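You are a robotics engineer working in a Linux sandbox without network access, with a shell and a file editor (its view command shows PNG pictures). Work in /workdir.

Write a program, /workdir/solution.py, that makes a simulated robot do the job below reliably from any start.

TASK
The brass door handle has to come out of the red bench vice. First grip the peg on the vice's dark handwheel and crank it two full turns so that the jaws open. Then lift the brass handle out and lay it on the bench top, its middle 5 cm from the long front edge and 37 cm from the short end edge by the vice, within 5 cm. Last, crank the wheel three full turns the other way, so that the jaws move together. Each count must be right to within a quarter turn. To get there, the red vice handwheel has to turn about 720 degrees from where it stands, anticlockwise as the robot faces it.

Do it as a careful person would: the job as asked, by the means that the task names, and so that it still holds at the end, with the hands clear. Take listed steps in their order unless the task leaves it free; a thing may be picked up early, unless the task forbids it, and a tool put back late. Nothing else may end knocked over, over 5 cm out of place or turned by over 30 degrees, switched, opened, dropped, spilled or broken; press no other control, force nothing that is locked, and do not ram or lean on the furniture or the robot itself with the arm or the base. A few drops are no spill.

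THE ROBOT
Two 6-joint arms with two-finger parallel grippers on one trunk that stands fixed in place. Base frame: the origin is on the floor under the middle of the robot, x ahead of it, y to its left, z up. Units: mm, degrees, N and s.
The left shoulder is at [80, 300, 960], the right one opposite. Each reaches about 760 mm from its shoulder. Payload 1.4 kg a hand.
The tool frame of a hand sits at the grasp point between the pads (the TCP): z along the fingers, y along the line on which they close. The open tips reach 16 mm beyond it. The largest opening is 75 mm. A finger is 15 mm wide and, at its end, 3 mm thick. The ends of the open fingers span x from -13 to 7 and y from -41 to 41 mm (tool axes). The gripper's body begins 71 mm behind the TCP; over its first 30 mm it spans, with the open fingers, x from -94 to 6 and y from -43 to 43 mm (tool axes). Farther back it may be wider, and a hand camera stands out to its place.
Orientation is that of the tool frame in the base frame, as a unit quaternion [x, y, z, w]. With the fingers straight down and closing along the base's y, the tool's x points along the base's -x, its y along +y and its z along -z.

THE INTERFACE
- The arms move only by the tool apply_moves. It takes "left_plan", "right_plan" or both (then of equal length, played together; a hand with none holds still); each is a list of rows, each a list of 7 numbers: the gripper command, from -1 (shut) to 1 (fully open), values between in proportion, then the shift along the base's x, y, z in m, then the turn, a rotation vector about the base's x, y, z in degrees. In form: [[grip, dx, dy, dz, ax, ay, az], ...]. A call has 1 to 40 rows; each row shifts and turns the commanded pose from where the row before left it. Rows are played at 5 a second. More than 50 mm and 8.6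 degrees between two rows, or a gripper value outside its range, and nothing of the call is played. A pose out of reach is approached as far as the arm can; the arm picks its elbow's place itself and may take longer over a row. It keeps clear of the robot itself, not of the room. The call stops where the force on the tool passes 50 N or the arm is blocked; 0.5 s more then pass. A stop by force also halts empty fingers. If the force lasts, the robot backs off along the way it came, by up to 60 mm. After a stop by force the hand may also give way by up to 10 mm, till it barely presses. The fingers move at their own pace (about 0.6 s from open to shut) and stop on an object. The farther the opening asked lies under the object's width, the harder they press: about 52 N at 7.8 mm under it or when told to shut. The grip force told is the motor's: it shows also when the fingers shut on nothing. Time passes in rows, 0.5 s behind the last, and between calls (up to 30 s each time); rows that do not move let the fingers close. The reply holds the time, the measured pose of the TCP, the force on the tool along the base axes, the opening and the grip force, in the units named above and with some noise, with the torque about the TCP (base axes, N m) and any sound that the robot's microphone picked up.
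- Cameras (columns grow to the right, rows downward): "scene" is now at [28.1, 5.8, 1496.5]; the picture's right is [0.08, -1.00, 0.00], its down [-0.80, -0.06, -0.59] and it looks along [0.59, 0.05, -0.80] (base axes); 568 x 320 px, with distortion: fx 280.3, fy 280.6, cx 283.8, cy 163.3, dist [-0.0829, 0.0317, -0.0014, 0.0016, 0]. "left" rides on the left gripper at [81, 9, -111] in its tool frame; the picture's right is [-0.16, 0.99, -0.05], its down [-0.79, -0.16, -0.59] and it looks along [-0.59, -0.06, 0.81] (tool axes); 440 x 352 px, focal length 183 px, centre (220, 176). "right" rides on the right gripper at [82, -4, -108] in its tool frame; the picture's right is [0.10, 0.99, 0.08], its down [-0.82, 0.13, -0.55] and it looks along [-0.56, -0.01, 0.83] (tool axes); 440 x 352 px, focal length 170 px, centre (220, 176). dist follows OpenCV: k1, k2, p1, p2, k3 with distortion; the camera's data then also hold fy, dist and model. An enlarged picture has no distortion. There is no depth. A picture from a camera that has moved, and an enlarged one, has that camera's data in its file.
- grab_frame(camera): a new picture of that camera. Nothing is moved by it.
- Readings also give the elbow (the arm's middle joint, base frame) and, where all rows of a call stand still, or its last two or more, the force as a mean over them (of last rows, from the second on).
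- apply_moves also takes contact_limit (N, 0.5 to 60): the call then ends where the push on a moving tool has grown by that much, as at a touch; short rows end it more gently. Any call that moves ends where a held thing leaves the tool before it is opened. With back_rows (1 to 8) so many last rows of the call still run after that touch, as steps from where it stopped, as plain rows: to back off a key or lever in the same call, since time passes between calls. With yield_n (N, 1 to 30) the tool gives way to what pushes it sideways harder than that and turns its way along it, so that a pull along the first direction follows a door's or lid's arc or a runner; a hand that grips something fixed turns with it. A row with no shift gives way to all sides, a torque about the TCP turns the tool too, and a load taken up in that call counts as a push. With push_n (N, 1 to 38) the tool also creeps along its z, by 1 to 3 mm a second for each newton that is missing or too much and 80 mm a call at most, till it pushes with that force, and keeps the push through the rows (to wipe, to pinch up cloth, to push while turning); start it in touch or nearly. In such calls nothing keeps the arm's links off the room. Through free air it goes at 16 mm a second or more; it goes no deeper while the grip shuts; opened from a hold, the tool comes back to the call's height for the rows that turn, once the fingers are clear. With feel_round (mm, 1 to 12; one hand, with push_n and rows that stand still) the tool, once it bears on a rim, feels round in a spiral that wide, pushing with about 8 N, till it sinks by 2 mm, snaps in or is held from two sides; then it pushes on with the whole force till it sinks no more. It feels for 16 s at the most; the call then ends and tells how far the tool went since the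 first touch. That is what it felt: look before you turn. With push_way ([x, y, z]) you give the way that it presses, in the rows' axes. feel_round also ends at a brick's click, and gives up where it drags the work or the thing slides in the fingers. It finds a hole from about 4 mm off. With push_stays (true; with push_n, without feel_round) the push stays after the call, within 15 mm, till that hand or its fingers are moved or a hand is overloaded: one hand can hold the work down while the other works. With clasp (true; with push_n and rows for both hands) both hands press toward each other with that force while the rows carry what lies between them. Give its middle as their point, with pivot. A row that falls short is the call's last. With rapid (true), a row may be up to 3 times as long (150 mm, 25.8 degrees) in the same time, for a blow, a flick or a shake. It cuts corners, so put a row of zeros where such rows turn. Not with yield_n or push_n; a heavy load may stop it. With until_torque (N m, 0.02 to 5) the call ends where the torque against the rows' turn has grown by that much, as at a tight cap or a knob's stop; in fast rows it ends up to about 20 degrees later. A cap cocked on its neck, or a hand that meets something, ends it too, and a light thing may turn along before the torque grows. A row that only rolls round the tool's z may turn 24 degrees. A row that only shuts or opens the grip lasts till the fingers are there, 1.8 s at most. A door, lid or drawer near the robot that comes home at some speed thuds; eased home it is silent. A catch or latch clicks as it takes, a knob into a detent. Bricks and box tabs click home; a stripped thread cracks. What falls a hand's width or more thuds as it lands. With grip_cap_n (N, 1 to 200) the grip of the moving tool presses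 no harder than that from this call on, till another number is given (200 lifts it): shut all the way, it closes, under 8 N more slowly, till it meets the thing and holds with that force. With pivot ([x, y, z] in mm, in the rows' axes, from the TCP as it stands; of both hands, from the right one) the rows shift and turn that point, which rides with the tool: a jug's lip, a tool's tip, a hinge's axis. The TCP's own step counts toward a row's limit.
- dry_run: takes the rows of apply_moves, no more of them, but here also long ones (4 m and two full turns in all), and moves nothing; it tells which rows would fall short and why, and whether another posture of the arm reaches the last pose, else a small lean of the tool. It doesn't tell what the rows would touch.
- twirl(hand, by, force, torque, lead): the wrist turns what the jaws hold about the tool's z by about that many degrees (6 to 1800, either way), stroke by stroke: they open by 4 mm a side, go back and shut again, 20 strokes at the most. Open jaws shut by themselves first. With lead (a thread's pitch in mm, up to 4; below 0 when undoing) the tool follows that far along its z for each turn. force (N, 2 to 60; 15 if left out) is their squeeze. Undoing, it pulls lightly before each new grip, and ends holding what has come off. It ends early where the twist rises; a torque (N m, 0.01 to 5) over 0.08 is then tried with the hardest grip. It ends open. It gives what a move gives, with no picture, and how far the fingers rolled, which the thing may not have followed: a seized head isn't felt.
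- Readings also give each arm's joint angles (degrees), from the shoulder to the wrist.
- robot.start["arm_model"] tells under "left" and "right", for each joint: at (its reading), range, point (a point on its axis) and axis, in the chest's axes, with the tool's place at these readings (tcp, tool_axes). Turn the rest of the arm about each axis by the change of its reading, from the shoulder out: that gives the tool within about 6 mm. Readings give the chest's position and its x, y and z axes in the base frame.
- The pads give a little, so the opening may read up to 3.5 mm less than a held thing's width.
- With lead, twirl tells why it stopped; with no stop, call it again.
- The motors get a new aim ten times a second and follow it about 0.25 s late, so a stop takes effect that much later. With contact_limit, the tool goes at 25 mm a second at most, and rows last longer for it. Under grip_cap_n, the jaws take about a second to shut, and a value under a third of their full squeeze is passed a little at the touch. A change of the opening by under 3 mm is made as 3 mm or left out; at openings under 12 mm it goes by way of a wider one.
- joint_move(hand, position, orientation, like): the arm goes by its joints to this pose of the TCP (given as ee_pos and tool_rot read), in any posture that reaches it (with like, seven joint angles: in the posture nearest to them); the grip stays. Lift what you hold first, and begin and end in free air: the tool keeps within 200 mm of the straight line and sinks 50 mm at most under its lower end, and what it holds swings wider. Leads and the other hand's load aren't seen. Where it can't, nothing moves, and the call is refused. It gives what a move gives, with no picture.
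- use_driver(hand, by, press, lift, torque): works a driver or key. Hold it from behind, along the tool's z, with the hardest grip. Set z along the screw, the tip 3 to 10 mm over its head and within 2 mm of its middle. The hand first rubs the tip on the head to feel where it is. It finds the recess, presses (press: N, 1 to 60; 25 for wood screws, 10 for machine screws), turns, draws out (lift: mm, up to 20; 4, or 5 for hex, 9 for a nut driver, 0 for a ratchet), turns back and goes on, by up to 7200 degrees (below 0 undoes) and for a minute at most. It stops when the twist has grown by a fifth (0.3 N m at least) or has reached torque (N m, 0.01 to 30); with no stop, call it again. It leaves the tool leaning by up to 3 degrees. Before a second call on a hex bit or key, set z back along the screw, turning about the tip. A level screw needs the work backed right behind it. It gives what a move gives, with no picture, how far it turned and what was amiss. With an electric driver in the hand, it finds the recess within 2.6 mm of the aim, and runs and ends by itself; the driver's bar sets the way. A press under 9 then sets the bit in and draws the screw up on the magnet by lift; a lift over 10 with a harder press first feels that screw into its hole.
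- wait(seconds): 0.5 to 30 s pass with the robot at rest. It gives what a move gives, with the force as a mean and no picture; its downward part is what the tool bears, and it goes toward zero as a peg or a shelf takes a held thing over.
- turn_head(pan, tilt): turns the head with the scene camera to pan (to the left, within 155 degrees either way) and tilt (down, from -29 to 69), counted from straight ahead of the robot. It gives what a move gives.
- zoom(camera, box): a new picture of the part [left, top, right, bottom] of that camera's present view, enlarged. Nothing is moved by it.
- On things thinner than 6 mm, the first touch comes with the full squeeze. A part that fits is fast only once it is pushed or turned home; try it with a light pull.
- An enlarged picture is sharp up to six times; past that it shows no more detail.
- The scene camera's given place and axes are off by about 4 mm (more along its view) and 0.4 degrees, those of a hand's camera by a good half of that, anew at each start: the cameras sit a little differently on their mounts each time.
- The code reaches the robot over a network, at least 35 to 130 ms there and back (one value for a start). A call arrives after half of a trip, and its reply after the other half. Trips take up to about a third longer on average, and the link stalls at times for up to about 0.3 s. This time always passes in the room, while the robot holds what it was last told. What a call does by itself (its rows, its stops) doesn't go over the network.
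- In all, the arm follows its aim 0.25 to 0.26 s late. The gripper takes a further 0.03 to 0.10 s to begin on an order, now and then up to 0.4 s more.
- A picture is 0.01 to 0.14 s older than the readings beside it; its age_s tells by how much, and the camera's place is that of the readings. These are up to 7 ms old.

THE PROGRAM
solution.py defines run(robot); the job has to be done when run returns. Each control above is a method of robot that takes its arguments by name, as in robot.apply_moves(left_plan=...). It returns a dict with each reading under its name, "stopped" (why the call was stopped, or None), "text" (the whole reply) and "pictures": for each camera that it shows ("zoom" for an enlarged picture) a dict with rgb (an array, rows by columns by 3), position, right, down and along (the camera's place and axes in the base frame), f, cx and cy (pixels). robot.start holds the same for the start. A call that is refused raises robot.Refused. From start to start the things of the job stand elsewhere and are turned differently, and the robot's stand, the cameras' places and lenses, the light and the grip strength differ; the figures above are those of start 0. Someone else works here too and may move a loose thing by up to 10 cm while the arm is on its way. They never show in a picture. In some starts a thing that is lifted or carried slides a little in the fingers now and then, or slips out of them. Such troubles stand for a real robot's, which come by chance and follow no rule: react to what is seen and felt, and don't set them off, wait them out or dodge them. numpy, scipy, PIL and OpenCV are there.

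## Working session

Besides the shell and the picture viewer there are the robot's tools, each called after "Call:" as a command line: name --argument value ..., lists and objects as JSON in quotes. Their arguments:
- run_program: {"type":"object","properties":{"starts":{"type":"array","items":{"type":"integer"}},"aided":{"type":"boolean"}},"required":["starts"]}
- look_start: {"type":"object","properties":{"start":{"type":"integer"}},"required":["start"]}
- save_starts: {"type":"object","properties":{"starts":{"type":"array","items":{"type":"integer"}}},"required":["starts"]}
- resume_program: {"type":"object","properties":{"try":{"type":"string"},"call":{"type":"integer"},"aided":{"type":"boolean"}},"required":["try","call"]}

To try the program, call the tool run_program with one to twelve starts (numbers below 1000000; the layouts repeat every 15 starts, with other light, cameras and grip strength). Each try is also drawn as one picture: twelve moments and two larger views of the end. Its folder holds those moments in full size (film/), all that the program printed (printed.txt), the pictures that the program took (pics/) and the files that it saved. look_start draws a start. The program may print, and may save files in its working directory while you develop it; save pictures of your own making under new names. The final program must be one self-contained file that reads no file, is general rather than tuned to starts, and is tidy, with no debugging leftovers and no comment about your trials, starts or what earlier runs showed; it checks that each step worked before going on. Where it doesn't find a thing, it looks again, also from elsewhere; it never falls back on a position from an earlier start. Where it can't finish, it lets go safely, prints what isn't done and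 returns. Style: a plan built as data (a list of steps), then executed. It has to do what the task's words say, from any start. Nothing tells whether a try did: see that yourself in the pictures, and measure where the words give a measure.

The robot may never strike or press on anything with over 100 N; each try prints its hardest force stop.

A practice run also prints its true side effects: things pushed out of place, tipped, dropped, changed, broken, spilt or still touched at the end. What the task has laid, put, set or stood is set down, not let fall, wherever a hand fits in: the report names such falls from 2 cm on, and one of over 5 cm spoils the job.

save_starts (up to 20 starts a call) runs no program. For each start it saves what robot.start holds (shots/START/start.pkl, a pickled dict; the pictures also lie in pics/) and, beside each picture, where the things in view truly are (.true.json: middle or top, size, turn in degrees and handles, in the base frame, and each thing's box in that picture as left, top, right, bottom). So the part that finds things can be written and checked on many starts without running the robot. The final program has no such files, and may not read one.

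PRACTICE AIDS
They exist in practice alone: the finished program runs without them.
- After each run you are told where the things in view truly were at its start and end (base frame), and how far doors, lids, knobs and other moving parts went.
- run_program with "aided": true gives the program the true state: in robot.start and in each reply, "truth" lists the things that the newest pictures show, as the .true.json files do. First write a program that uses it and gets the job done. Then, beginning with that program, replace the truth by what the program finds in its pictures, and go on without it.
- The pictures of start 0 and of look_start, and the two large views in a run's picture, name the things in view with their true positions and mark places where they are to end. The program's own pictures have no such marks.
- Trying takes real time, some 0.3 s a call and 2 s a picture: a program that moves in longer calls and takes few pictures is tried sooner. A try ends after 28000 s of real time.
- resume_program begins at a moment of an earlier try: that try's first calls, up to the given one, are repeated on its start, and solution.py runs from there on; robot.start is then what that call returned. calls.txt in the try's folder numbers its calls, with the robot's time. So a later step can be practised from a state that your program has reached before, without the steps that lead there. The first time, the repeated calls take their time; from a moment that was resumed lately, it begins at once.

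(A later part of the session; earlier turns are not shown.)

```bash
cd /workdir/dev; cat p1_geom.py p2_see.py
```

```text
"""Crank the bench vice open, lay its brass handle on the bench, crank it shut.

An outline model of the vice, the handle and the bench corner is fitted to the
pictures. The head camera tells where things are; each hand's camera tells how
far that hand is from its readings. The job itself is the list PLAN at the end.

Units are mm and degrees. A pose is a 4 x 4 matrix; a step is six numbers, a
shift and a rotation vector. The vice frame has its origin on the screw's axis
at the fixed jaw's face: x to the right, y away from the wheel, z up.
"""
import copy
import itertools
from dataclasses import dataclass, field, replace

import cv2
import numpy as np
from scipy.spatial import ConvexHull
from scipy.spatial.transform import Rotation


class Trouble(Exception):
    """A step did not work."""


# ------------------------------------------------------------------ geometry

X, Y, Z = np.eye(3)
norm = np.linalg.norm


def unit(vector):
    return np.asarray(vector, float) / norm(vector)


def ramp(value, zero, one):
    return np.clip((value - zero) / (one - zero), 0, 1)


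def wrap(angle):
    return (angle + 180) % 360 - 180


def rotation(vector):
    return cv2.Rodrigues(np.radians(np.asarray(vector, float)))[0]


def pose(point=(0, 0, 0), axes=np.eye(3)):
    matrix = np.eye(4)
    matrix[:3, :3], matrix[:3, 3] = axes, point
    return matrix


def turned(vector):
    return pose(axes=rotation(vector))


def apply(matrix, points):
    return np.asarray(points, float) @ matrix[:3, :3].T + matrix[:3, 3]


def nudge(start, step):
    return pose(start[:3, 3] + step[:3], rotation(step[3:]) @ start[:3, :3])


def step_between(start, end):
    turn = Rotation.from_matrix(end[:3, :3] @ start[:3, :3].T)
    return np.r_[end[:3, 3] - start[:3, 3], turn.as_rotvec(degrees=True)]


def line(start, end, shift=25, turn=10):
    """Poses after start up to end, no farther apart than shift and turn."""
    step = step_between(start, end)
    count = int(max(norm(step[:3]) / shift, norm(step[3:]) / turn)) + 1
    return [nudge(start, step * (i + 1) / count) for i in range(count)]


def raised(start, height):
    return pose(height * Z) @ start


def drawn_back(tool, distance):
    return tool @ pose(-distance * Z)


# -------------------------------------------------------------------- shapes
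# The proportions of the things. Their common size is measured at each start.

PITCH = 6            # jaw travel per turn of the wheel
CRANK_RADIUS = 42
PEG_RADIUS = 10
PEG_END = -159       # y of the peg's free end when the jaws are shut
JAW_TOP = 65
BENCH_TOP = -60
FOOT_AT = 80         # from the handle's middle to the middle of a foot
HALF_HEIGHT = 17     # of the handle on its feet
HALF_WIDTH = 14


def box(x, y, z, radius=0):
    """Corner points of a box with rounded edges."""
    low, high = np.array([x, y, z], float).T
    bulge = np.array([unit(d) for d in itertools.product((0, 1), repeat=3) if any(d)])
    corner = (high - low) / 2 - radius + radius * (bulge if radius else bulge[:1])
    return np.vstack([(low + high) / 2 + corner * signs
                      for signs in itertools.product((-1, 1), repeat=3)])


def cylinder(axis, span, radius, centre=(0, 0), sides=28):
    angles = np.linspace(0, 2 * np.pi, sides, endpoint=False)
    ring = centre + radius * np.c_[np.cos(angles), np.sin(angles)]
    return np.vstack([np.insert(ring, axis, end, axis=1) for end in span])


class Part:
    """A convex piece of one colour that moves with its group."""

    def __init__(self, group, colour, points):
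        self.group, self.colour, self.points = group, colour, points
        self.faces = np.unique(ConvexHull(points).equations.round(5), axis=0)

    def distance(self, points):
        """Least distance of the points (group's frame) from the piece."""
        return (points @ self.faces[:, :3].T + self.faces[:, 3]).max(axis=1).min()

    def depths(self, eye, rays):
        """Where each ray (group's frame) enters the piece; inf for a miss."""
        slope = rays @ self.faces[:, :3].T + 1e-12
        depth = -(self.faces[:, :3] @ eye + self.faces[:, 3]) / slope
        enter = np.where(slope < 0, depth, 0).max(axis=1)
        leave = np.where(slope > 0, depth, np.inf).min(axis=1)
        return np.where(enter < leave, enter, np.inf)


PARTS = [
    Part("body", "red", cylinder(2, (BENCH_TOP, -43), 69.5, (0, 35))),
    Part("body", "red", box((-31.5, 31.5), (7, 127), (-43, 17), 8)),
    Part("body", "steel", box((-25, 25), (58, 112), (17, 24))),
    Part("body", "red", box((-50, 50), (5, 45), (15, JAW_TOP), 6)),
    Part("body", "dark", box((-50, 50), (0, 5), (39, 64), 1)),
    Part("slide", "dark", box((-50, 50), (-5, 0), (39, 64), 1)),
    Part("slide", "red", box((-50, 50), (-40, -5), (-20, JAW_TOP), 6)),
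    Part("slide", "steel", cylinder(1, (-95, 50), 11, sides=12)),
    Part("slide", "dark", cylinder(1, (-104.5, -95), 54.5)),
    Part("peg", "dark", cylinder(1, (PEG_END, -104), PEG_RADIUS, (CRANK_RADIUS, 0), 16)),
    Part("handle", "brass", box((-100, 100), (-12, 12), (5, HALF_HEIGHT), 4)),
    *(Part("handle", "brass",
           box((x - 10, x + 10), (-HALF_WIDTH, HALF_WIDTH), (-HALF_HEIGHT, 5), 2))
      for x in (-FOOT_AT, FOOT_AT)),
    Part("bench", "wood", box((0, 720), (0, 720), (BENCH_TOP - 40, BENCH_TOP))),
]
WHOLE_BENCH = Part("bench", "wood", box((0, 2400), (0, 900), (-1000, BENCH_TOP)))
VICE = ("body", "slide", "peg")
EVERYTHING = VICE + ("handle", "bench")


def finger_points(gap, side):
    """Points on one finger, in the tool frame."""
    sections = [(16, -10, 3), (4, -20, 6), (-8, -31, 9), (-22, -44, 13),
                (-38, -60, 19), (-52, -88, 25), (-66, -94, 25)]
    return np.array([(x, side * (gap / 2 + y), z) for z, back, thick in sections
                     for x in np.linspace(back, 6, 5) for y in (0, thick)])


def hand_points(gap):
    """Points on the fingers, the palm, the wrist and the camera on its stalk."""
    palm = list(itertools.product(np.linspace(-94, 6, 5), np.linspace(-43, 43, 5), (-71, -90)))
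    wrist = cylinder(2, (-115, -140, -170, -205), 36, (-44, 0), 8)
    stalk = np.linspace((0, 0, -111), (70, 0, -111), 4)
    camera = box((68, 94), (-18, 18), (-124, -98))
    return np.vstack([finger_points(gap, -1), finger_points(gap, 1), palm, wrist, stalk, camera])


@dataclass(frozen=True, eq=False)
class Scene:
    """What is believed of the vice, the handle and the bench."""

    origin: np.ndarray
    yaw: float
    scale: float = 1.0
    gap: float = 2 * HALF_WIDTH     # between the jaws
    peg: float = 0.0                # anticlockwise from three o'clock, counting whole turns
    front: float = 0.0              # y of the bench's front edge
    end: float = 0.0                # x of the bench's end edge
    handle: np.ndarray = field(default_factory=lambda: pose((0, -18, 10)))

    @property
    def frame(self):
        return pose(self.origin, rotation(self.yaw * Z))

    def to_base(self, local):
        return self.frame @ pose(self.scale * local[:3, 3], local[:3, :3])

    def to_vice(self, base):
        local = np.linalg.inv(self.frame) @ base
        return pose(local[:3, 3] / self.scale, local[:3, :3])

    def placements(self):
        """For each group, the map from its own frame to the base frame."""
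        body = self.frame @ pose(axes=self.scale * np.eye(3))
        slide = body @ pose(-self.gap * Y)
        return {"body": body, "slide": slide, "peg": slide @ turned(-self.peg * Y),
                "handle": body @ self.handle, "bench": body @ pose((self.end, self.front, 0))}

    def point(self, group, point=(0, 0, 0)):
        return apply(self.placements()[group], point)

    def cranked(self, angle):
        return replace(self, peg=self.peg + angle, gap=self.gap + PITCH * angle / 360)

    def changed(self, changes):
        values = {}
        for name, change in changes.items():
            if name == "handle":
                values[name] = nudge(self.handle, change)
            else:
                values[name] = getattr(self, name) + np.squeeze(change)
        return replace(self, **values)

    def clearance(self, points, groups=EVERYTHING):
        local = {group: apply(np.linalg.inv(matrix), points)
                 for group, matrix in self.placements().items() if group in groups}
        return self.scale * min(part.distance(local[part.group])
                                for part in PARTS + [WHOLE_BENCH] if part.group in groups)


# -------------------------------------------------------------------- seeing

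HEAD_DOUBT = (2, 2, 2, 0.2, 0.2, 0.2)   # how far a camera may be from its given pose
HAND_DOUBT = (7, 7, 7, 4, 4, 4)
GOOD_FIT = 0.5                          # share of an outline that has to lie on edges


class View:
    """A picture with its camera; error is a step about the pivot."""

    def __init__(self, picture, tool=None, gap=None):
        self.rgb = np.ascontiguousarray(picture["rgb"], np.uint8)
        self.size = np.array(self.rgb.shape[1::-1])
        self.focal = picture["f"]
        self.centre = np.array([picture["cx"], picture["cy"]]) - 0.5
        if picture.get("dist") is not None:
            matrix = np.c_[np.diag([self.focal, self.focal, 0])[:, :2], np.r_[self.centre, 1]]
            self.rgb = cv2.undistort(self.rgb, matrix, np.array(picture["dist"], float))
        axes = np.column_stack([picture[name] for name in ("right", "down", "along")])
        self.given = self.camera = pose(picture["position"], Rotation.from_matrix(axes).as_matrix())
        self.error = np.zeros(6)
        self.on_hand = tool is not None
        self.pivot = (tool if self.on_hand else self.given)[:3, 3]
        self.doubt = HAND_DOUBT if self.on_hand else HEAD_DOUBT
        self.free = np.ones(self.rgb.shape[:2], np.float32)
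        if self.on_hand:
            self._mask_hand(tool, gap)
        self._sort_colours()

    def _mask_hand(self, tool, gap):
        palm = box((-94, 6), (-60, 60), (-110, -60))
        for points in (finger_points(gap, -1), finger_points(gap, 1), palm):
            self.fill(self.free, apply(tool, points), 0)
        rim = int(0.04 * self.focal)
        self.free = cv2.erode(self.free, np.ones((rim, rim), np.uint8))

    def _sort_colours(self):
        self.smooth = cv2.GaussianBlur(self.rgb.astype(np.float32), (0, 0), 0.8)
        red, green, blue = self.smooth.transpose(2, 0, 1)
        light = red + green + blue + 30
        redness, yellowness = (red + blue - 2 * green) / light, (green - blue) / light
        not_red = ramp(redness, 0.15, 0.08)
        self.colours = {
            "red": ramp(redness, 0.1, 0.2) * ramp((red - blue) / light, 0.05, 0.12),
            "dark": ramp(light, 330, 240) * ramp(np.hypot(redness, yellowness), 0.12, 0.06),
            "brass": ramp(yellowness, 0.12, 0.2) * not_red,
            "wood": ramp((red - blue) / light, 0.06, 0.14) * not_red,
        }

    def corrected(self, error):
        view = copy.copy(self)
        view.error = error
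        view.camera = nudge(pose(self.pivot), error) @ pose(-self.pivot) @ self.given
        return view

    @property
    def eye(self):
        return self.camera[:3, 3]

    def depth(self, points):
        return (points - self.eye) @ self.camera[:3, 2]

    def project(self, points):
        local = (points - self.eye) @ self.camera[:3, :3]
        return self.centre + self.focal * local[..., :2] / np.maximum(local[..., 2:], 1)

    def rays(self, pixels):
        flat = (np.asarray(pixels) - self.centre) / self.focal
        return flat @ self.camera[:3, :2].T + self.camera[:3, 2]

    def fill(self, image, points, value):
        hull = cv2.convexHull(self.project(points).round().astype(np.int32))
        cv2.fillConvexPoly(image, hull, value)


def pick(image, pixels):
    """The image's values at an array of rows of pixels; zero outside it."""
    return cv2.remap(image, pixels.astype(np.float32), None, cv2.INTER_LINEAR)


class Outline:
    """Points along the outlines that the parts of some groups show in a view."""

    def __init__(self, view, scene, groups, hiding=EVERYTHING):
        self.view = view
        placed = scene.placements()
        rows = np.vstack([np.empty((0, 8))] + [
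            self._trace(index, placed[part.group])
            for index, part in enumerate(PARTS) if part.group in groups and part.colour in view.colours])
        rows = rows[np.all((rows[:, 4:6] > 5) & (rows[:, 4:6] < view.size - 6), axis=1)]
        rows = rows[view.free[rows[:, 5].astype(int), rows[:, 4].astype(int)] > 0]
        if hiding and len(rows):
            rows = rows[self._shown(rows, placed, hiding)]
        parts = [PARTS[int(index)] for index in rows[:, 0]]
        self.group = np.array([part.group for part in parts], str)
        self.colour = np.array([part.colour for part in parts], str)
        self.points, self.pixels, self.normals = rows[:, 1:4], rows[:, 4:6], rows[:, 6:8]

    def _trace(self, index, placement):
        """Rows of part number, point, pixel and outward normal, 4 pixels apart."""
        points = PARTS[index].points
        corners = apply(placement, points)
        depth, pixels = self.view.depth(corners), self.view.project(corners)
        if depth.min() < 20:
            return np.empty((0, 8))
        first = cv2.convexHull(pixels.astype(np.float32), returnPoints=False)[:, 0]
        second = np.roll(first, -1)
        ends = np.r_[0, np.cumsum(norm(pixels[second] - pixels[first], axis=1))]
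        along = np.arange(0, ends[-1], 4)
        edge = np.searchsorted(ends, along, "right") - 1
        a, b, length = first[edge], second[edge], np.diff(ends)[edge, None]
        share = (along - ends[edge])[:, None] / length
        near, far = share / depth[b, None], (1 - share) / depth[a, None]
        way = (pixels[b] - pixels[a]) / length
        return np.c_[np.full(len(a), index), (near * points[b] + far * points[a]) / (near + far),
                     pixels[a] + share * length * way, way[:, 1], -way[:, 0]]

    def _shown(self, rows, placed, hiding):
        """Which points are neither hidden nor set against their own colour."""
        own, count = rows[:, 0].astype(int), len(rows)
        rays = self.view.rays(np.vstack([rows[:, 4:6] + side * rows[:, 6:8] for side in (-1.5, 1.5)]))
        depths = np.full((len(PARTS) + 1, 2 * count), np.inf)
        depths[-1] = 1e6
        for index, part in enumerate(PARTS):
            if part.group in hiding:
                back = np.linalg.inv(placed[part.group])
                depths[index] = part.depths(apply(back, self.view.eye), rays @ back[:3, :3].T)
        inner, outer = depths[:, :count], depths[:, count:]
        colours = np.array(["peg" if part.group == "peg" else part.colour for part in PARTS] + [""])
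        return ((inner.argmin(axis=0) == own) & (outer.min(axis=0) > inner.min(axis=0) - 6)
                & (colours[outer.argmin(axis=0)] != colours[own]))

    def match(self, reach):
        """Seek each point's edge within reach pixels; return how good the edges are."""
        self.targets, self.weights = self.pixels, np.zeros(len(self.pixels))
        if not len(self.pixels):
            return self.weights
        offsets = np.arange(-reach - 3, reach + 4)
        across = self.pixels[:, None] + offsets[:, None] * self.normals[:, None]
        sideways = self.normals[:, None, ::-1] * (-1.5, 1.5)

        def profile(image):
            return sum(pick(image, across + side * sideways) for side in (-1, 0, 1)) / 3

        rgb, own = profile(self.view.smooth), np.zeros(across.shape[:2])
        for colour in set(self.colour):
            own[self.colour == colour] = profile(self.view.colours[colour])[self.colour == colour]
        slope = norm(rgb[:, 4:-2] - rgb[:, 2:-4], axis=2)
        inside = np.maximum(own[:, :-6], own[:, 1:-5])
        outside = np.minimum(own[:, 6:], own[:, 5:-1]) * (self.group != "peg")[:, None]
        fits = (0.1 + inside) * (1.15 - outside)
        fits[self.colour == "brass"] = 0.5 + 0.5 * fits[self.colour == "brass"]   # it is tarnished
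        score = slope / (slope + 0.1 * norm(rgb[:, 3:-3], axis=2) + 2) * fits
        score *= np.exp(-0.5 * (offsets[3:-3] / reach) ** 2)
        free = pick(self.view.free, across)
        score *= free[:, :-6] * free[:, 6:]
        peaks = (slope[:, 1:-1] >= slope[:, :-2]) & (slope[:, 1:-1] >= slope[:, 2:])
        score = score[:, 1:-1] * peaks
        best = score.argmax(axis=1) + 1
        before, at, after = (slope[np.arange(len(best)), best + i] for i in (-1, 0, 1))
        between = np.clip((after - before) / np.maximum(2 * (2 * at - before - after), 1e-6), -0.5, 0.5)
        self.targets = self.pixels + (best - reach + between)[:, None] * self.normals
        self.weights = score.max(axis=1)
        return self.weights

    def misses(self, view, placed):
        """Pixels from each point to its edge."""
        points = np.empty_like(self.points)
        for group, matrix in placed.items():
            points[self.group == group] = apply(matrix, self.points[self.group == group])
        return ((view.project(points) - self.targets) * self.normals).sum(axis=1)


def agreement(view, scene, groups):
    """The share of these groups' outline that lies on edges of the right colour."""
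    outline = Outline(view, scene, groups)
    weights = outline.match(3)
    near = norm(outline.targets - outline.pixels, axis=1) < 1.6
    return np.sum(near & (weights > 0.15)) / max(len(weights), 20)


def best_guess(view, scenes, group):
    """The scene in which the group's outline meets the best edges."""
    def merit(scene):
        weights = Outline(view, scene, (group,), hiding=()).match(3)
        return weights.sum() / max(len(weights), 20)
    return max(scenes, key=merit)


def refine(scene, views, doubts, groups=EVERYTHING, reaches=(10, 7, 5, 4, 3)):
    """Fit the fields named in doubts, and each camera's error, to the edges."""
    spreads = [np.atleast_1d(doubt) for doubt in (*doubts.values(), *(v.doubt for v in views))]
    cuts, spread = np.cumsum([len(s) for s in spreads])[:-1], np.concatenate(spreads)
    values = np.zeros(len(spread))
    values[-6 * len(views):] = np.concatenate([view.error / view.doubt for view in views])

    def unpack(values):
        pieces = np.split(values * spread, cuts)
        return (scene.changed(dict(zip(doubts, pieces))),
                [view.corrected(error) for view, error in zip(views, pieces[len(doubts):])])

    def misses(values, outlines):
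        guess, cameras = unpack(values)
        placed = guess.placements()
        return np.concatenate([o.misses(view, placed) for o, view in zip(outlines, cameras)])

    for reach in reaches:
        guess, cameras = unpack(values)
        outlines = [Outline(view, guess, set(groups) - {"bench"} if view.on_hand else groups, groups)
                    for view in cameras]
        trust = 0.3 * np.concatenate([outline.match(reach) for outline in outlines])
        miss, identity = misses(values, outlines), np.eye(len(values))
        slopes = np.column_stack([misses(values + 1e-3 * row, outlines) - miss for row in identity]) * 1e3
        change = np.zeros(len(values))
        for width in reach * np.array([1, 0.7, 0.5, 0.35, 0.25, 0.25]):
            weighted = slopes.T * trust / (1 + ((miss + slopes @ change) / width) ** 2)
            change = -np.linalg.solve(weighted @ slopes + identity, weighted @ miss + values)
        values = values + change
    return unpack(values)


def colour_match(view, scene, reach):
    """Slide a drawing of the vice over the picture: best merit and its pixel shift."""
    placed = scene.placements()
    pieces = [(apply(placed[part.group], part.points), part.colour)
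              for part in PARTS if part.group in ("body", "slide")]
    pieces.sort(key=lambda piece: -norm(piece[0].mean(axis=0) - view.eye))
    merit, energy = 0, 1e-6
    for colour in ("red", "dark"):
        drawing = np.zeros_like(view.free)
        for points, own in pieces:
            view.fill(drawing, points, float(own == colour))
        drawing, seen = cv2.pyrDown(drawing), cv2.pyrDown(view.colours[colour] * view.free)
        drawing -= cv2.GaussianBlur(drawing, (0, 0), 6)
        merit = merit + cv2.matchTemplate(np.pad(seen, reach // 2), drawing, cv2.TM_CCORR)
        energy += np.sum(drawing ** 2)
    _, best, _, place = cv2.minMaxLoc(merit)
    return best / np.sqrt(energy), 2 * (np.array(place) - reach // 2)


def red_spots(view, height):
    """Red patches that could be a vice within reach, taken to be at that height."""
    mask = cv2.morphologyEx(np.uint8(view.colours["red"] > 0.6), cv2.MORPH_CLOSE, np.ones((9, 9)))
    _, _, stats, centres = cv2.connectedComponentsWithStats(mask)
    spots = []
    for area, ray in zip(stats[1:, cv2.CC_STAT_AREA], view.rays(centres[1:])):
        depth = (height - view.eye[2]) / min(ray[2], -1e-3)
        spot, width = view.eye + depth * ray, np.sqrt(area) * depth / view.focal
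        if norm(spot[:2]) < 1100 and 50 < width < 260:
            spots.append((abs(np.log(width / 130)), spot))
    return [spot for _, spot in sorted(spots, key=lambda pair: pair[0])]


def recognise_vice(view, spot):
    """Fit the vice to a close view of a red spot, its size not yet known."""
    facing = np.degrees(np.arctan2(spot[1], spot[0])) - 90
    guesses = []
    for yaw, farther in itertools.product(np.arange(-84, 85, 8) + facing, (0.92, 1, 1.08)):
        scene = Scene(view.eye + farther * (spot - view.eye), yaw)
        merit, shift = colour_match(view, scene, 70)
        origin = view.eye + view.depth(scene.origin) * view.rays(view.project(scene.origin) + shift)
        guesses.append((merit, replace(scene, origin=origin)))
    guesses.sort(key=lambda pair: -pair[0])
    groups, doubts = ("body", "slide"), {"origin": (40, 40, 40), "yaw": 8, "gap": 5}
    fits = [refine(scene, [view], doubts, groups, (12, 10, 7, 5, 4))[0] for _, scene in guesses[:3]]
    return max(fits, key=lambda scene: agreement(view, scene, groups))


def seek_peg(view, scene):
    return best_guess(view, [replace(scene, peg=scene.peg + a) for a in range(-180, 180, 3)], "peg")


def seek_bench_corner(view, scene):
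    scene = replace(scene, end=-300)
    scene = best_guess(view, [replace(scene, front=y) for y in range(-150, -20, 2)], "bench")
    return best_guess(view, [replace(scene, end=x) for x in range(-300, -70, 2)], "bench")


def align_hand_view(view, scene):
    """Turn and shift a hand's camera till the vice lies where it is seen."""
    middle, pivot, guesses = scene.point("slide", (0, -30, 10)), pose(view.pivot), []

    def placed(camera):
        return view.corrected(step_between(pivot, camera @ np.linalg.inv(view.given) @ pivot))

    sight = middle - view.eye
    for farther, roll in itertools.product(np.linspace(-0.16, 0.16, 9), (-7, -3.5, 0, 3.5, 7)):
        moved = placed(nudge(view.camera, np.r_[-farther * sight, roll * unit(sight)]))
        merit, shift = colour_match(moved, scene, 80)
        seen = unit(moved.rays(moved.project(middle) + shift))
        swing = np.r_[0, 0, 0, np.degrees(np.cross(seen, unit(sight)))]
        guesses.append((merit, placed(nudge(moved.camera, swing))))
    guesses.sort(key=lambda pair: -pair[0])
    fits = [refine(scene, [guess], {}, VICE, (20, 14, 10, 7, 5, 4))[1][0] for _, guess in guesses[:4]]
    return max(fits, key=lambda fit: agreement(fit, scene, VICE))
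```

```bash
cd /workdir/dev; cat p3_arm.py p4_job.py
```

```text
# ---------------------------------------------------------------------- arms

WIDE_OPEN = 75
JOINTS = [0, 1, 3, 4, 5, 6]     # the readings that are real joints


class Arm:
    """One arm. Its poses are true ones: the readings plus the error last seen."""

    def __init__(self, robot, side):
        self.robot, self.side, self.reply = robot, side, robot.start
        model = robot.start["arm_model"][side]
        chest = pose(robot.start["chest position"], np.transpose(robot.start["chest axes"]))
        self.zero = np.array(model["at"])[JOINTS]
        self.lowest, self.highest = np.array(model["range"])[JOINTS].T
        self.pivots = apply(chest, model["point"])[JOINTS]
        self.axes = [chest[:3, :3] @ unit(model["axis"][i]) for i in JOINTS]
        self.model_tool = chest @ pose(model["tcp"], np.transpose(model["tool_axes"]))
        self.aim = self.reading         # the commanded pose
        self.error = np.zeros(6)        # from the reading to the true pose
        self.trim = np.zeros(6)         # added to commands against sag and friction
        self.opening = self.gap

    @property
    def reading(self):
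        axes = Rotation.from_quat(self.reply[f"{self.side}_tool_rot"]).as_matrix()
        return pose(self.reply[f"{self.side}_ee_pos"], axes)

    @property
    def tool(self):
        return nudge(self.reading, self.error)

    @property
    def gap(self):
        return self.reply[f"{self.side}_finger_gap"]

    @property
    def angles(self):
        return np.array(self.reply[f"{self.side}_joint angles"])[JOINTS]

    def forward(self, angles):
        """The tool's pose and the joints' points and axes at these angles."""
        moved, points, axes = np.eye(4), [], []
        for point, axis, change in zip(self.pivots, self.axes, angles - self.zero):
            points.append(apply(moved, point))
            axes.append(moved[:3, :3] @ axis)
            turn = rotation(change * axis)
            moved = moved @ pose(point - turn @ point, turn)
        return moved @ self.model_tool, np.array(points), np.array(axes)

    def solve(self, tool, angles=None):
        """Joint angles for a pose and their least room to a limit (-1: out of reach)."""
        wanted = nudge(tool, -self.error)
        if angles is None:
            way = apply(wanted, -180 * Z) - self.pivots[0]
            angles = np.array([np.degrees(np.arctan2(way[1], way[0])) * self.axes[0][2], 20, 100, 0, 90, 0])
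        for _ in range(25):
            reached, points, axes = self.forward(angles)
            miss = step_between(reached, wanted) * (1, 1, 1, 3, 3, 3)
            if norm(miss) < 1:
                straight_elbow = angles[2] - 15
                return angles, min(*(angles - self.lowest), *(self.highest - angles), straight_elbow)
            slopes = np.c_[np.radians(np.cross(axes, reached[:3, 3] - points)), 3 * axes]
            change = np.linalg.solve(slopes @ slopes.T + 0.02 * np.eye(6), slopes @ miss)
            angles = np.clip(angles + change * min(1, 30 / abs(change).max()), self.lowest, self.highest)
        return angles, -1

    def room(self, tools, angles=None):
        """The least room to a joint's limit along these poses."""
        least = np.inf
        for tool in tools:
            angles, room = self.solve(tool, angles)
            least = min(least, room)
            if least < 0:
                break
        return least

    def rest_pose(self, swing=35):
        """High up and swung outward, out of the head camera's way."""
        outward = swing if self.side == "left" else -swing
        return (pose(self.pivots[0]) @ turned(outward * Z) @ pose((330, 0, 130)) @ turned(150 * Y))

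    def play(self, steps, **options):
        """Play steps as rows; False if the robot stopped early."""
        grip = 2 * min(self.opening, WIDE_OPEN) / WIDE_OPEN - 1
        for first in range(0, len(steps), 40):
            batch = steps[first:first + 40]
            rows = [np.r_[grip, step[:3] / 1000, step[3:]].tolist() for step in batch]
            self.reply = self.robot.apply_moves(**{f"{self.side}_plan": rows}, **options)
            for step in batch:
                self.aim = nudge(self.aim, step)
            if self.reply["stopped"] or "out of reach" in self.reply["text"]:
                self.aim = self.reading
                return False
        return True

    def move(self, tools, speed=120, **options):
        """Go through the poses at about that many mm a second."""
        steps, last = [], self.aim
        for tool in tools:
            for command in line(last, nudge(nudge(tool, -self.error), self.trim), speed / 5, 8.5):
                steps.append(step_between(last, command))
                last = command
        return self.play(steps, **options)

    def settle(self, tool, within=2.0, tries=5):
        """Trim the command till the soft arm rests at the pose; return the miss."""
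        for _ in range(tries):
            miss = step_between(self.tool, tool)
            if norm(miss[:3]) < within and norm(miss[3:]) < within or norm(self.trim[:3]) > 70:
                break
            self.trim = self.trim + 0.8 * miss
            self.move([tool], 60)
        return norm(step_between(self.tool, tool)[:3])

    def relax(self):
        self.trim = np.zeros(6)

    def set_fingers(self, opening, rows=3):
        self.opening = opening
        self.play([np.zeros(6)] * rows)

    def route(self, scene, goal):
        """Poses that lead to the goal within reach and clear of the bench and the vice."""
        start, hand = self.tool, hand_points(WIDE_OPEN)
        ends = [min(scene.clearance(apply(tool, hand)) - 3, 30) for tool in (start, goal)]
        halfway = nudge(start, step_between(start, goal) / 2)
        detours = [[]] + [[raised(halfway, up)] for up in (60, 120)]
        detours += [[raised(start, first), raised(goal, last)]
                    for first, last in itertools.product((0, 60, 120), repeat=2)]
        detours += [[raised(start, first), self.rest_pose(swing), raised(goal, last)]
                    for swing, first, last in itertools.product((0, 35), (0, 100), (0, 60))]
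        for detour in detours:
            stops = [start, *detour, goal]
            tools = [tool for a, b in zip(stops, stops[1:]) for tool in line(a, b)]
            needed = [min(30, *(room + 0.15 * norm(tool[:3, 3] - end[:3, 3])
                                for room, end in zip(ends, (start, goal)))) for tool in tools]
            if (all(scene.clearance(apply(tool, hand)) > room for tool, room in zip(tools, needed))
                    and self.room(tools, self.angles) > 1):
                return stops[1:]
        raise Trouble(f"the {self.side} arm has no clear way")

    def travel(self, scene, goal):
        """Take the open, empty hand to the goal."""
        self.relax()
        self.opening = WIDE_OPEN
        for _ in range(2):
            if self.move(self.route(scene, goal)):
                break
        if norm(step_between(self.tool, goal)[:3]) > 25:
            raise Trouble(f"the {self.side} arm was stopped on its way")


# ------------------------------------------------------------------- looking

WHEEL_DOUBTS = {"gap": 4, "peg": 6}
FIRST_DOUBTS = {"origin": (40, 40, 40), "yaw": 3, "front": 5, "end": 5,
                "handle": (10, 5, 0.5, 2, 2, 3), **WHEEL_DOUBTS}


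class Job:
    """The robot and what it knows so far."""

    def __init__(self, robot):
        self.robot = robot
        self.arms = [Arm(robot, side) for side in ("left", "right")]
        self.wide = View(robot.start["pictures"]["scene"])
        self.scene = None
        self.first_view = None      # the head's close view of the vice
        self.wheel_goal = None      # the peg's angle that the turns so far should give
        self.carry = None

    def turn_head(self, pan, tilt):
        self.robot.turn_head(pan=float(np.clip(pan, -150, 150)), tilt=float(np.clip(tilt, -25, 68)))
        self.wide = View(self.robot.grab_frame(camera="scene")["pictures"]["scene"])

    def face(self, point, aside=0):
        way = unit(point - self.wide.eye)
        if aside or way @ self.wide.camera[:3, 2] < 0.99:
            self.turn_head(np.degrees(np.arctan2(way[1], way[0])) + aside, -np.degrees(np.arcsin(way[2])))

    def zoom(self, camera, size, pixel, times):
        half = size / times / 2
        middle = np.clip(pixel, half, size - half)
        frame = [int(value) for value in np.r_[middle - half, middle + half]]
        return self.robot.zoom(camera=camera, box=frame)["pictures"]["zoom"]

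    def head_view(self, point, height=300, aside=0):
        """An enlarged picture round the point that spans about that many mm."""
        self.face(point, aside)
        wide = self.wide
        times = np.clip(wide.size[1] * wide.depth(point) / wide.focal / height, 1.1, 6)
        return View(self.zoom("scene", wide.size, wide.project(point), times))

    def hand_view(self, arm, point, times=1.5):
        """An enlarged picture round the point from the hand's camera."""
        at_start = View(self.robot.start["pictures"][arm.side])
        in_hand = apply(np.linalg.inv(arm.tool), point)
        pixel = at_start.project(apply(arm.model_tool, in_hand))
        arm.reply = self.robot.wait(seconds=0.5)
        picture = self.zoom(arm.side, at_start.size, pixel, times)
        return View(picture, arm.reading, arm.gap).corrected(arm.error)

    def rest(self, arm, swing=35):
        if norm(step_between(arm.tool, arm.rest_pose(swing))[:3]) > 30:
            arm.travel(self.scene, arm.rest_pose(swing))


def search_vice(job):
    """Look all round for the vice; True once it is recognised."""
    for pan in (None, 0, 50, -50, 100, -100):
        if pan is not None:
            job.turn_head(pan, 45)
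        for spot in red_spots(job.wide, job.robot.start["chest position"][2])[:3]:
            view = job.head_view(spot, 380)
            scene = recognise_vice(view, spot)
            if min(agreement(view, scene, (group,)) for group in ("body", "slide")) > GOOD_FIT:
                job.scene = seek_bench_corner(view, seek_peg(view, scene))
                return True
    return False


def find_vice(job):
    if search_vice(job):
        return
    for arm in job.arms:        # an arm may hide it
        arm.move([raised(arm.tool, 130), arm.rest_pose()], contact_limit=20)
    if not search_vice(job):
        raise Trouble("no vice is in sight")


def clear_hands(job):
    for arm in job.arms:
        job.rest(arm)


def survey(job):
    """Fit the vice, its peg, the handle and the bench's corner with the arms out of the way."""
    for aside, swing in ((0, 35), (12, 70), (-12, 0)):
        for arm in job.arms:
            job.rest(arm, swing)
        view = job.head_view(job.scene.point("body", (-20, -40, 0)), 320, aside)
        scene, _ = refine(job.scene, [view], FIRST_DOUBTS, ("body", "slide"))
        scene = seek_bench_corner(view, seek_peg(view, scene))
        scene = best_guess(view, [scene.changed({"handle": np.r_[x, np.zeros(5)]})
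                                  for x in range(-30, 31, 2)], "handle")
        scene, (view,) = refine(scene, [view], FIRST_DOUBTS, reaches=(6, 5, 4, 3))
        if min(agreement(view, scene, (group,)) for group in EVERYTHING) > 0.8 * GOOD_FIT:
            job.scene, job.first_view, job.wheel_goal = scene, view, scene.peg
            return
    raise Trouble("the peg, the handle and the bench's corner were not all made out")


def read_wheel(job, arm):
    """See how far the wheel has turned: by the peg's angle, and in whole turns by the jaws' gap."""
    expected = job.scene
    for aside, swing in ((0, 35), (12, 70), (-12, 0)):
        job.rest(arm, swing)
        view = job.head_view(expected.point("body", (0, -50, 0)), 260, aside)
        scene, (view,) = refine(expected, [view], WHEEL_DOUBTS, ("body", "slide"))
        scene, (view,) = refine(seek_peg(view, scene), [view], WHEEL_DOUBTS, VICE, (5, 4, 3))
        if min(agreement(view, scene, (group,)) for group in VICE) > 0.8 * GOOD_FIT:
            by_peg = scene.peg - expected.peg
            whole_turns = round((scene.gap - expected.gap) / PITCH - by_peg / 360)
            job.scene = expected.cranked(by_peg + 360 * whole_turns)
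            return
    raise Trouble("the wheel could not be read")


def calibrate(job, arm, tools, point, doubts):
    """Learn the hand's error from a picture of the vice, taken from the first pose that serves."""
    for tool in tools:
        arm.travel(job.scene, tool)
        view = align_hand_view(job.hand_view(arm, point), job.scene)
        if job.first_view is None:
            scene, (view,) = refine(job.scene, [view], doubts)
        else:       # a second line of sight tells the size of things
            scene, (view, _) = refine(job.scene, [view, job.first_view], {**FIRST_DOUBTS, "scale": 0.04})
        if agreement(view, scene, VICE) > GOOD_FIT and norm(view.error / view.doubt) < 5:
            job.scene, job.first_view, arm.error = scene, None, view.error
            return view
    raise Trouble(f"the {arm.side} hand's camera did not make out the vice")


# ------------------------------------------------------------------ cranking
# The peg is fixed to the wheel, so the hand has to roll with it: the wheel is
# cranked in strokes, and between them the open hand rolls back round the peg.

LONGEST_STROKE = 180


def peg_grip(scene, roll, tilt, short=0):
    """The hand's pose on the peg (or short of it), tilted and then rolled round the peg."""
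    place = scene.to_vice(pose(scene.point("peg", (CRANK_RADIUS, PEG_END + 20 - short, 0))))
    axes = rotation(-roll * Y) @ rotation(-tilt * X) @ np.column_stack([-Z, -X, Y])
    return scene.to_base(pose(place[:3, 3], axes)) @ pose((6, 0, 3))


def stroke_poses(scene, roll, tilt, angle, every=7.5):
    return [peg_grip(scene.cranked(a), roll + a, tilt)
            for a in np.linspace(0, angle, int(np.ceil(abs(angle) / every)) + 1)]


def plan_stroke(arm, scene, remaining):
    """Roll, tilt and angle of the longest stroke that the arm can make."""
    for longest in range(LONGEST_STROKE, 0, -30):
        angle = remaining / np.ceil(abs(remaining) / (longest + 8))
        for tilt in (0, 15, 30):
            rolls = [middle - angle / 2 for middle in (0, -15, 15, -30, 30)]
            room, roll = max((arm.room(stroke_poses(scene, r, tilt, angle, 30)), r) for r in rolls)
            if room > 7:
                return roll, tilt, angle
    raise Trouble("the wheel is out of reach")


def crank_arm(job):
    """The arm that reaches round the wheel most easily."""
    def ease(arm):
        return max(arm.room([peg_grip(job.scene.cranked(a), 0, tilt) for a in range(0, 360, 60)])
                   for tilt in (0, 15, 30))
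    return max(job.arms, key=ease)


def reach_peg(job, arm):
    """Look at the peg from the hand, then put the open fingers round it."""
    looks = [peg_grip(job.scene, roll, tilt, 85) for roll in (0, -30, 30) for tilt in (15, 30, 45, 60)]
    looks = [tool for tool in looks if arm.room([tool]) > 7][:4]
    calibrate(job, arm, looks, job.scene.point("slide", (0, -90, 0)), {})
    roll, tilt, _ = plan_stroke(arm, job.scene, job.wheel_goal - job.scene.peg)
    for way_in in ((roll, tilt), (0, 15), (0, 30)):
        tools = [peg_grip(job.scene, *way_in, short) for short in (55, 25, 0)]
        if arm.room(tools) > 5:
            arm.travel(job.scene, tools[0])
            arm.settle(tools[0], 3)
            arm.move(tools, 50)
            return way_in
    raise Trouble("the peg is out of reach")


def make_stroke(job, arm, held):
    """Roll back from the (roll, tilt) held, grip and crank. Returns those at the end, and success."""
    roll, tilt, angle = plan_stroke(arm, job.scene, job.wheel_goal - job.scene.peg)
    count = int(norm(np.subtract(held, (roll, tilt))) / 8) + 2
    arm.relax()
    arm.move([peg_grip(job.scene, *between) for between in np.linspace(held, (roll, tilt), count)])
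    if arm.settle(peg_grip(job.scene, roll, tilt), 3) > 10:
        return (roll, tilt), False
    before = arm.tool
    arm.set_fingers(0)
    went_well = holds_peg(job, arm)
    if went_well:
        arm.relax()
        went_well = arm.move(stroke_poses(job.scene, roll, tilt, angle)) and holds_peg(job, arm)
    rolled = -step_between(before, arm.tool)[3:] @ job.scene.frame[:3, 1]
    rolled = angle / 2 + wrap(rolled - angle / 2)
    job.scene = job.scene.cranked(rolled)
    arm.set_fingers(WIDE_OPEN)
    return (roll + rolled, tilt), went_well and abs(rolled) > abs(angle) / 2


def holds_peg(job, arm):
    return abs(arm.gap - 2 * PEG_RADIUS * job.scene.scale) < 4


def leave_peg(job, arm, held):
    for way_out in (held, (0, 15), (0, 30)):
        tools = [peg_grip(job.scene, *between) for between in np.linspace(held, way_out, 6)]
        tools += [peg_grip(job.scene, *way_out, short) for short in (30, 60)]
        if arm.room(tools) > 3:
            break
    arm.relax()
    arm.move(tools, 80)


def crank(job, turns):
    """Crank the wheel by its peg; turns above zero are anticlockwise and open the jaws."""
    job.wheel_goal += 360 * turns
    arm = crank_arm(job)
    for _ in range(5):
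        held, went_well = reach_peg(job, arm), True
        while went_well and abs(job.wheel_goal - job.scene.peg) > 12:
            held, went_well = make_stroke(job, arm, held)
        leave_peg(job, arm, held)
        read_wheel(job, arm)
        if abs(job.wheel_goal - job.scene.peg) < 30:
            return
    raise Trouble(f"the wheel is {abs(job.wheel_goal - job.scene.peg):.0f} degrees off its count")
```

```bash
cd /workdir/dev; cat p5_handle.py lib.py t3.py mont.py; ls ../runs
```

```text
# ---------------------------------------------------------------- the handle

DIAGONAL = 53       # slant at which the fingers close across the handle's diagonal
SLANTS = (0, DIAGONAL)
LEANS = range(-60, 61, 10)


@dataclass(eq=False)
class Carry:
    """Which arm holds the handle, and the tool's pose in the handle's frame."""

    arm: Arm
    grip: np.ndarray
    width: float

    def tool(self, scene, handle):
        return scene.to_base(handle @ self.grip)


def handle_grip(along, slant, lean, flip):
    """Fingers closing across the handle: slanted round it, leaning along it."""
    axes = rotation(slant * X) @ rotation(lean * Y) @ np.column_stack([-flip * X, flip * Y, -Z])
    if slant:
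        return pose((along, -1, 0), axes) @ pose((3, 0, -4)), 42
    return pose((along, 0, -4), axes) @ pose((3, 0, -2)), 2 * HALF_WIDTH


def lifted(handle):
    """The handle straight above its place, its feet clear of the jaws."""
    return raised(handle, JAW_TOP + HALF_HEIGHT + 20 - handle[2, 3])


def resting_place(scene, from_front, from_end):
    return pose((scene.end + from_end / scene.scale, scene.front + from_front / scene.scale,
                 BENCH_TOP + HALF_HEIGHT))


def plan_carry(job, goal):
    """The arm and grip with the most room to take the handle to the goal."""
    scene, options = job.scene, []
    for arm, along, slant, lean, flip in itertools.product(
            job.arms, (-FOOT_AT, FOOT_AT), SLANTS, LEANS, (-1, 1)):
        carry = Carry(arm, *handle_grip(along, slant, lean, flip))
        tools = [carry.tool(scene, h) for h in (scene.handle, lifted(scene.handle), lifted(goal), goal)]
        hand = hand_points(carry.width + 22)
        clear = min(scene.clearance(apply(tools[0], hand), VICE + ("bench",)),
                    scene.clearance(apply(tools[-1], hand), VICE),
                    scene.clearance(apply(tools[-1], hand[hand[:, 2] < -45]), ("bench",)))
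        if clear > 5:
            room = arm.room([drawn_back(tools[0], 70), *tools, drawn_back(tools[-1], 50)])
            if room > 5:
                options.append((min(room, 25) + 2 * min(clear, 14) - abs(lean) / 10, carry, (arm.side,along,slant,lean,flip,room,clear)))
    if not options:
        raise Trouble("no arm can take the handle to its place")
    job.options = sorted(options, key=lambda option: -option[0])
    return max(options, key=lambda option: option[0])[1]


import pickle,glob,sys,time
from mont import mont
exec(''.join(open(f).read() for f in sorted(glob.glob('/workdir/dev/p[0-9]_*.py'))))
np.set_printoptions(precision=1,suppress=True,linewidth=200)
def draw(view,scene,groups=EVERYTHING):
    o=Outline(view,scene,set(groups)-({'bench'} if view.on_hand else set())); w=o.match(3); d=norm(o.targets-o.pixels,axis=1)
    im=view.rgb.copy(); im[view.free==0]//=2
    for p,ok in zip(o.pixels,(d<1.6)&(w>.15)): cv2.circle(im,(int(p[0]+.5),int(p[1]+.5)),1,(0,255,0) if ok else (0,128,255),-1)
    return im
def true_scene(tr):
    T={t['name']:t for t in tr}; W=T['red vice handwheel']; a=unit(W['axis'])
    s=T['brass door handle']['size'][0]/200; yaw=np.degrees(np.arctan2(-a[1],-a[0]))-90
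    gap=W['now']/60
    return Scene(np.array(W['pivot'])-a*s*(95+gap),yaw,s,gap,W['now']-1710,-84,-170)
from lib import *
import json
class R: pass
def job(n):
    r=R(); r.start=pickle.load(open(f'/workdir/shots/{n}/start.pkl','rb')); j=Job(r)
    s=true_scene(json.load(open(f'/workdir/shots/{n}/pics/000_scene.true.json'))['things'])
    j.scene=replace(s.cranked(720),handle=pose((0,-21,10))); return j
NS=(0,5,10,1,2,3,4,8,12,14)
J=[job(n) for n in NS]; s=J[0].scene; goal=resting_place(s,50,370)
print(NS)
for along,flip in ((80,-1),(-80,1),(80,1),(-80,-1)):
  for slant in (0,30,42,53):
    for lean in range(-60,61,10):
        c=Carry(None,*handle_grip(along,slant,lean,flip)); hand=hand_points(c.width+22)
        t0,t1=c.tool(s,s.handle),c.tool(s,goal); nf=2*len(finger_points(1,1))
        cl=np.array([s.clearance(apply(t0,hand[:nf]),VICE),s.clearance(apply(t0,hand[nf:]),VICE+('bench',)),s.clearance(apply(t1,hand),VICE),s.clearance(apply(t1,hand[hand[:,2]<-45]),('bench',)),s.clearance(apply(t1,hand),('bench',))])
        if cl[:4].min()<-4: continue
        o=[]
        for j in J:
            tools=[c.tool(j.scene,h) for h in (s.handle,lifted(s.handle),lifted(goal),goal)]
            rr=[(a.room([drawn_back(tools[0],70),*tools]),a.side[0]) for a in j.arms]; m=max(rr); o.append('%s%2d'%(m[1],m[0]) if m[0]>0 else ' - ')
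        if set(o)!={' - '}: print(along,flip,slant,lean,cl.round(),*o)
import sys
from PIL import Image
def mont(files,out,cols=3,scale=1):
    ims=[Image.open(f).convert('RGB') if isinstance(f,str) else Image.fromarray(f) for f in files]
    w=max(i.width for i in ims); h=max(i.height for i in ims)
    rows=(len(ims)+cols-1)//cols
    M=Image.new('RGB',(w*cols,h*rows))
    for k,i in enumerate(ims): M.paste(i,((k%cols)*w,(k//cols)*h))
    if scale!=1: M=M.resize((int(M.width*scale),int(M.height*scale)),Image.LANCZOS)
    M.save(out)
if __name__=='__main__':
    mont(sys.argv[4:],sys.argv[1],int(sys.argv[2]),float(sys.argv[3]))
002_start0
002_start1
003_start0
003_start1
004_start1
005_start0
006_start1
006_start16
007_start0
008_start12
008_start15
008_start2
008_start25
```

View /workdir/start0/pics/000_scene.png

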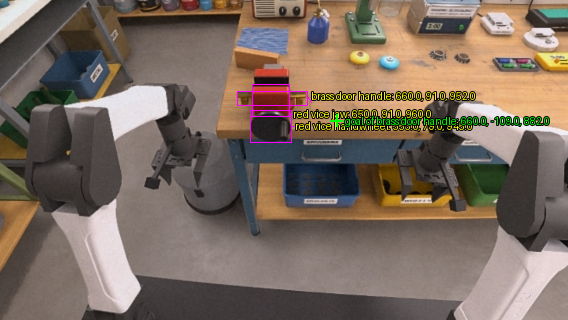

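```bash
cd /workdir; ls runs/008_start12 runs/008_start12/*; cat shots/1/pics/000_scene.true.json | head -c 2500; cat dev/base.py | head -60
```

```text
runs/008_start12/calls.txt
runs/008_start12/film.png
runs/008_start12/out.pkl
runs/008_start12/printed.txt
runs/008_start12/solution.py

runs/008_start12:
calls.txt
film
film.png
out.pkl
pics
printed.txt
solution.py

runs/008_start12/film:
00_0s.png
01_1s.png
02_1s.png
03_7s.png
04_7s.png
05_12s.png
06_12s.png
07_18s.png
08_18s.png
09_24s.png
10_24s.png
11_24s.png

runs/008_start12/pics:
000_left.json
000_left.png
000_right.json
000_right.png
000_scene.json
000_scene.png
002_scene.json
002_scene.png
003_zoom.json
003_zoom.png
008_left.json
008_left.png
009_zoom.json
009_zoom.png
012_left.json
012_left.png
013_zoom.json
013_zoom.png
017_left.json
017_left.png
018_zoom.json
018_zoom.png
023_right.json
023_right.png
024_zoom.json
024_zoom.png
028_right.json
028_right.png
029_zoom.json
029_zoom.png
{"time_s": 0.0, "things": [{"name": "red vice handwheel", "centre": [619.0, -22.0, 942.0], "handles": [[572.0, -17.0, 960.0]], "moves": "turns", "axis": [-0.67, 0.74, 0.0], "pivot": [626.0, -22.0, 939.0], "now": 1740.0, "shut_open": [0.0, 3600.0], "box": [277, 180, 304, 210]}, {"name": "brass door handle", "centre": [696.0, -99.0, 949.0], "size": [200.0, 28.0, 34.0], "yaw": 42.0, "tilt": 0, "foot_top_z": [932.0, 966.0], "box": [290, 161, 336, 195]}, {"name": "screwdrivers drawer", "centre": [254.0, -612.0, 744.0], "handles": [[143.0, -491.0, 759.0]], "moves": "slides", "axis": [-0.67, 0.74, 0.0], "now": 0.0, "shut_open": [0.0, 340.0], "box": [393, 284, 466, 332]}, {"name": "spanners drawer", "centre": [634.0, -266.0, 744.0], "handles": [[524.0, -144.0, 759.0]], "moves": "slides", "axis": [-0.67, 0.74, 0.0], "now": 0.0, "shut_open":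 [0.0, 340.0], "box": [284, 206, 406, 304]}, {"name": "skate wheel", "centre": [569.0, -583.0, 891.0], "size": [71.0, 71.0, 24.0], "yaw": 120.0, "tilt": 0, "foot_top_z": [879.0, 903.0], "box": [442, 200, 465, 215]}, {"name": "second skate wheel bearing", "centre": [569.0, -583.0, 906.0], "moves": "slides", "axis": [0.0, 0.0, -1.0], "now": 0.0, "shut_open": [0.0, 7.0], "box": [451, 203, 459, 209]}, {"name": "skate wheel", "centre": [663.0, -508.0, 891.0], "size": [71.0, 71.0, 24.0], "yaw": 36.0, "tilt": 0, "foot_top_z": [879.0, 903.0], "box": [411, 184, 432, 200]}, {"name": "skate wheel bearing", "centre": [663.0, -508.0, 906.0], "moves": "slides", "axis": [0.0, 0.0, -1.0], "now": 0.0, "shut_open": [0.0, 7.0], "box": [419, 185, 426, 192]}, {"name": "red vice jaw", "centre": [689.0, -91.0, 956.0], "moves": "slides", "axis": [-0.67, 0.74, 0.0], "now": 29.0, "shut_open": [0.0, 60.0], "box": [293, 160, 322, 196]}]}import numpy as np, pickle
from scipy.spatial.transform import Rotation as Rot
np.set_printoptions(precision=1,suppress=True,linewidth=200)
UP=np.array([0,0,1.])
def unit(v): v=np.asarray(v,float); return v/np.linalg.norm(v)
def frame(z,y):
    z=unit(z); y=unit(y-z*(y@z)); return np.column_stack([np.cross(y,z),y,z])
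def sind(a): return np.sin(np.radians(a))
def cosd(a): return np.cos(np.radians(a))
def proj(p,X):
    d=np.array(X)-p['position']; z=d@p['along']
    return p['cx']+p['f']*(d@p['right'])/z, p['cy']+p['f']*(d@p['down'])/z
LOG=[]
class Arm:
    def __init__(s,robot,side):
        s.robot=robot; s.side=side; s.r=robot.start; s.grip=1 if s.gap>60 else -1
    p=property(lambda s:np.array(s.r[s.side+'_ee_pos']))
    R=property(lambda s:Rot.from_quat(s.r[s.side+'_tool_rot']).as_matrix())
    F=property(lambda s:np.array(s.r[s.side+'_force']))
    M=property(lambda s:np.array(s.r[s.side+'_moment']))
    gap=property(lambda s:s.r[s.side+'_finger_gap'])
    q=property(lambda s:np.array(s.r[s.side+'_joint angles']))
    def play(s,rows,**k):
        for i in range(0,len(rows),40):
            s.r=s.robot.apply_moves(**{s.side+'_plan':[[float(x) for x in r] for r in rows[i:i+40]]},**k)
            if s.r['stopped']: print('STOP',s.r['stopped']); break
        return s.r
    def show(s,t=''):
        print(t,'t',s.r['t'],'p',s.p,'F',s.F,'M',s.M*100,'gap',s.gap,s.r[s.side+'_grasp_force'],'q',s.q.round())
    def goto(s,p,R=None,step=25,**k):
        R=s.R if R is None else R
        d=p-s.p; w=np.degrees(Rot.from_matrix(R@s.R.T).as_rotvec())
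        n=int(max(1,np.ceil(np.linalg.norm(d)/step),np.ceil(np.linalg.norm(w)/8)))
        s.play([[s.grip,*(d/n/1000),*(w/n)]]*n,**k)
        print('goto err',s.p-p,np.degrees(Rot.from_matrix(s.R@R.T).as_rotvec()),'F',s.F)
def things(r):
    return {t['name']:t for t in r['truth']}
def geom(r):
    T=things(r)
    w=np.array(T['red vice handwheel']['pivot']); h=np.array(T['brass door handle']['centre']); a=unit(T['red vice handwheel']['axis'])
    return w,h,a,np.cross(UP,a)
def face(robot,X):
    c=X-np.array([0,0,1505])
    robot.turn_head(pan=float(np.degrees(np.arctan2(c[1],c[0]))),tilt=float(np.degrees(np.arctan2(-c[2],np.hypot(c[0],c[1])-35))))
    r=robot.grab_frame(camera='scene'); LOG.append(r)
    return r['pictures']['scene']
def zoom(robot,cam,p,X,k):
    H,W=p['rgb'].shape[:2]; u,v=proj(p,X); hw=W/k/2; hh=H/k/2
    u=np.clip(u,hw,W-hw); v=np.clip(v,hh,H-hh)
    r=robot.zoom(camera=cam,box=[int(u-hw),int(v-hh),int(u+hw),int(v+hh)]); LOG.append(r)
    return r
def grab(robot,cam):
    r=robot.grab_frame(camera=cam); LOG.append(r); return r['pictures'][cam]
def run(robot):
    try: main(robot)
    finally: pickle.dump(LOG,open('out.pkl','wb'))
```

```bash
cd /workdir; P=runs/008_start12/pics; python3 dev/mont.py /tmp/m.png 3 1 $P/002_scene.png $P/003_zoom.png $P/009_zoom.png $P/023_right.png $P/024_zoom.png $P/029_zoom.png; cat dev/t1.py
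```

```text
from lib import *
ims=[]
for d in ('008_start15','008_start2','008_start25','008_start12'):
    L=pickle.load(open(f'/workdir/runs/{d}/out.pkl','rb')); T=true_scene(L[0]['truth']); t=time.time()
    spots=red_spots(View(L[0]['pictures']['scene']),960)
    v=View(L[2]['pictures']['zoom']); s=recognise_vice(v,spots[0]); t1=time.time()-t
    s=seek_bench_corner(v,seek_peg(v,s))
    D=dict(origin=(40,40,40),yaw=3,gap=3,peg=5,front=5,end=5,handle=(10,5,.5,2,2,3))
    s,(v,)=refine(s,[v],D,reaches=(6,5,4,3))
    print(d,len(spots),s.origin-T.origin,np.array([s.yaw-T.yaw,s.gap,s.peg,s.front,s.end]),s.handle[:3,3],[round(float(agreement(v,s,(g,))),2) for g in EVERYTHING],round(t1,1),round(time.time()-t,1))
    ims.append(draw(v,s))
    def hv(z):
        r=z['read'];sd=z['side']; return View(z['pictures']['zoom'],pose(r[sd+'_ee_pos'],Rotation.from_quat(r[sd+'_tool_rot']).as_matrix()),75)
    h=align_hand_view(hv(L[4]),s)
    s,(v,h)=refine(s,[v,h],dict(D,scale=.04),reaches=(14,10,7,5,4,3))
    print('  scale',round(s.scale,3),T.scale,s.origin-T.origin,h.error)
    for z in L[3:]:
        h=align_hand_view(hv(z),s); _,(h,)=refine(s,[h],{},reaches=(14,10,7,5,4,3)); print('   ',h.error,round(agreement(h,s,VICE),2))
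    ims.append(draw(h,s))
mont(ims[:4],'/tmp/a.png',4,.8)
```

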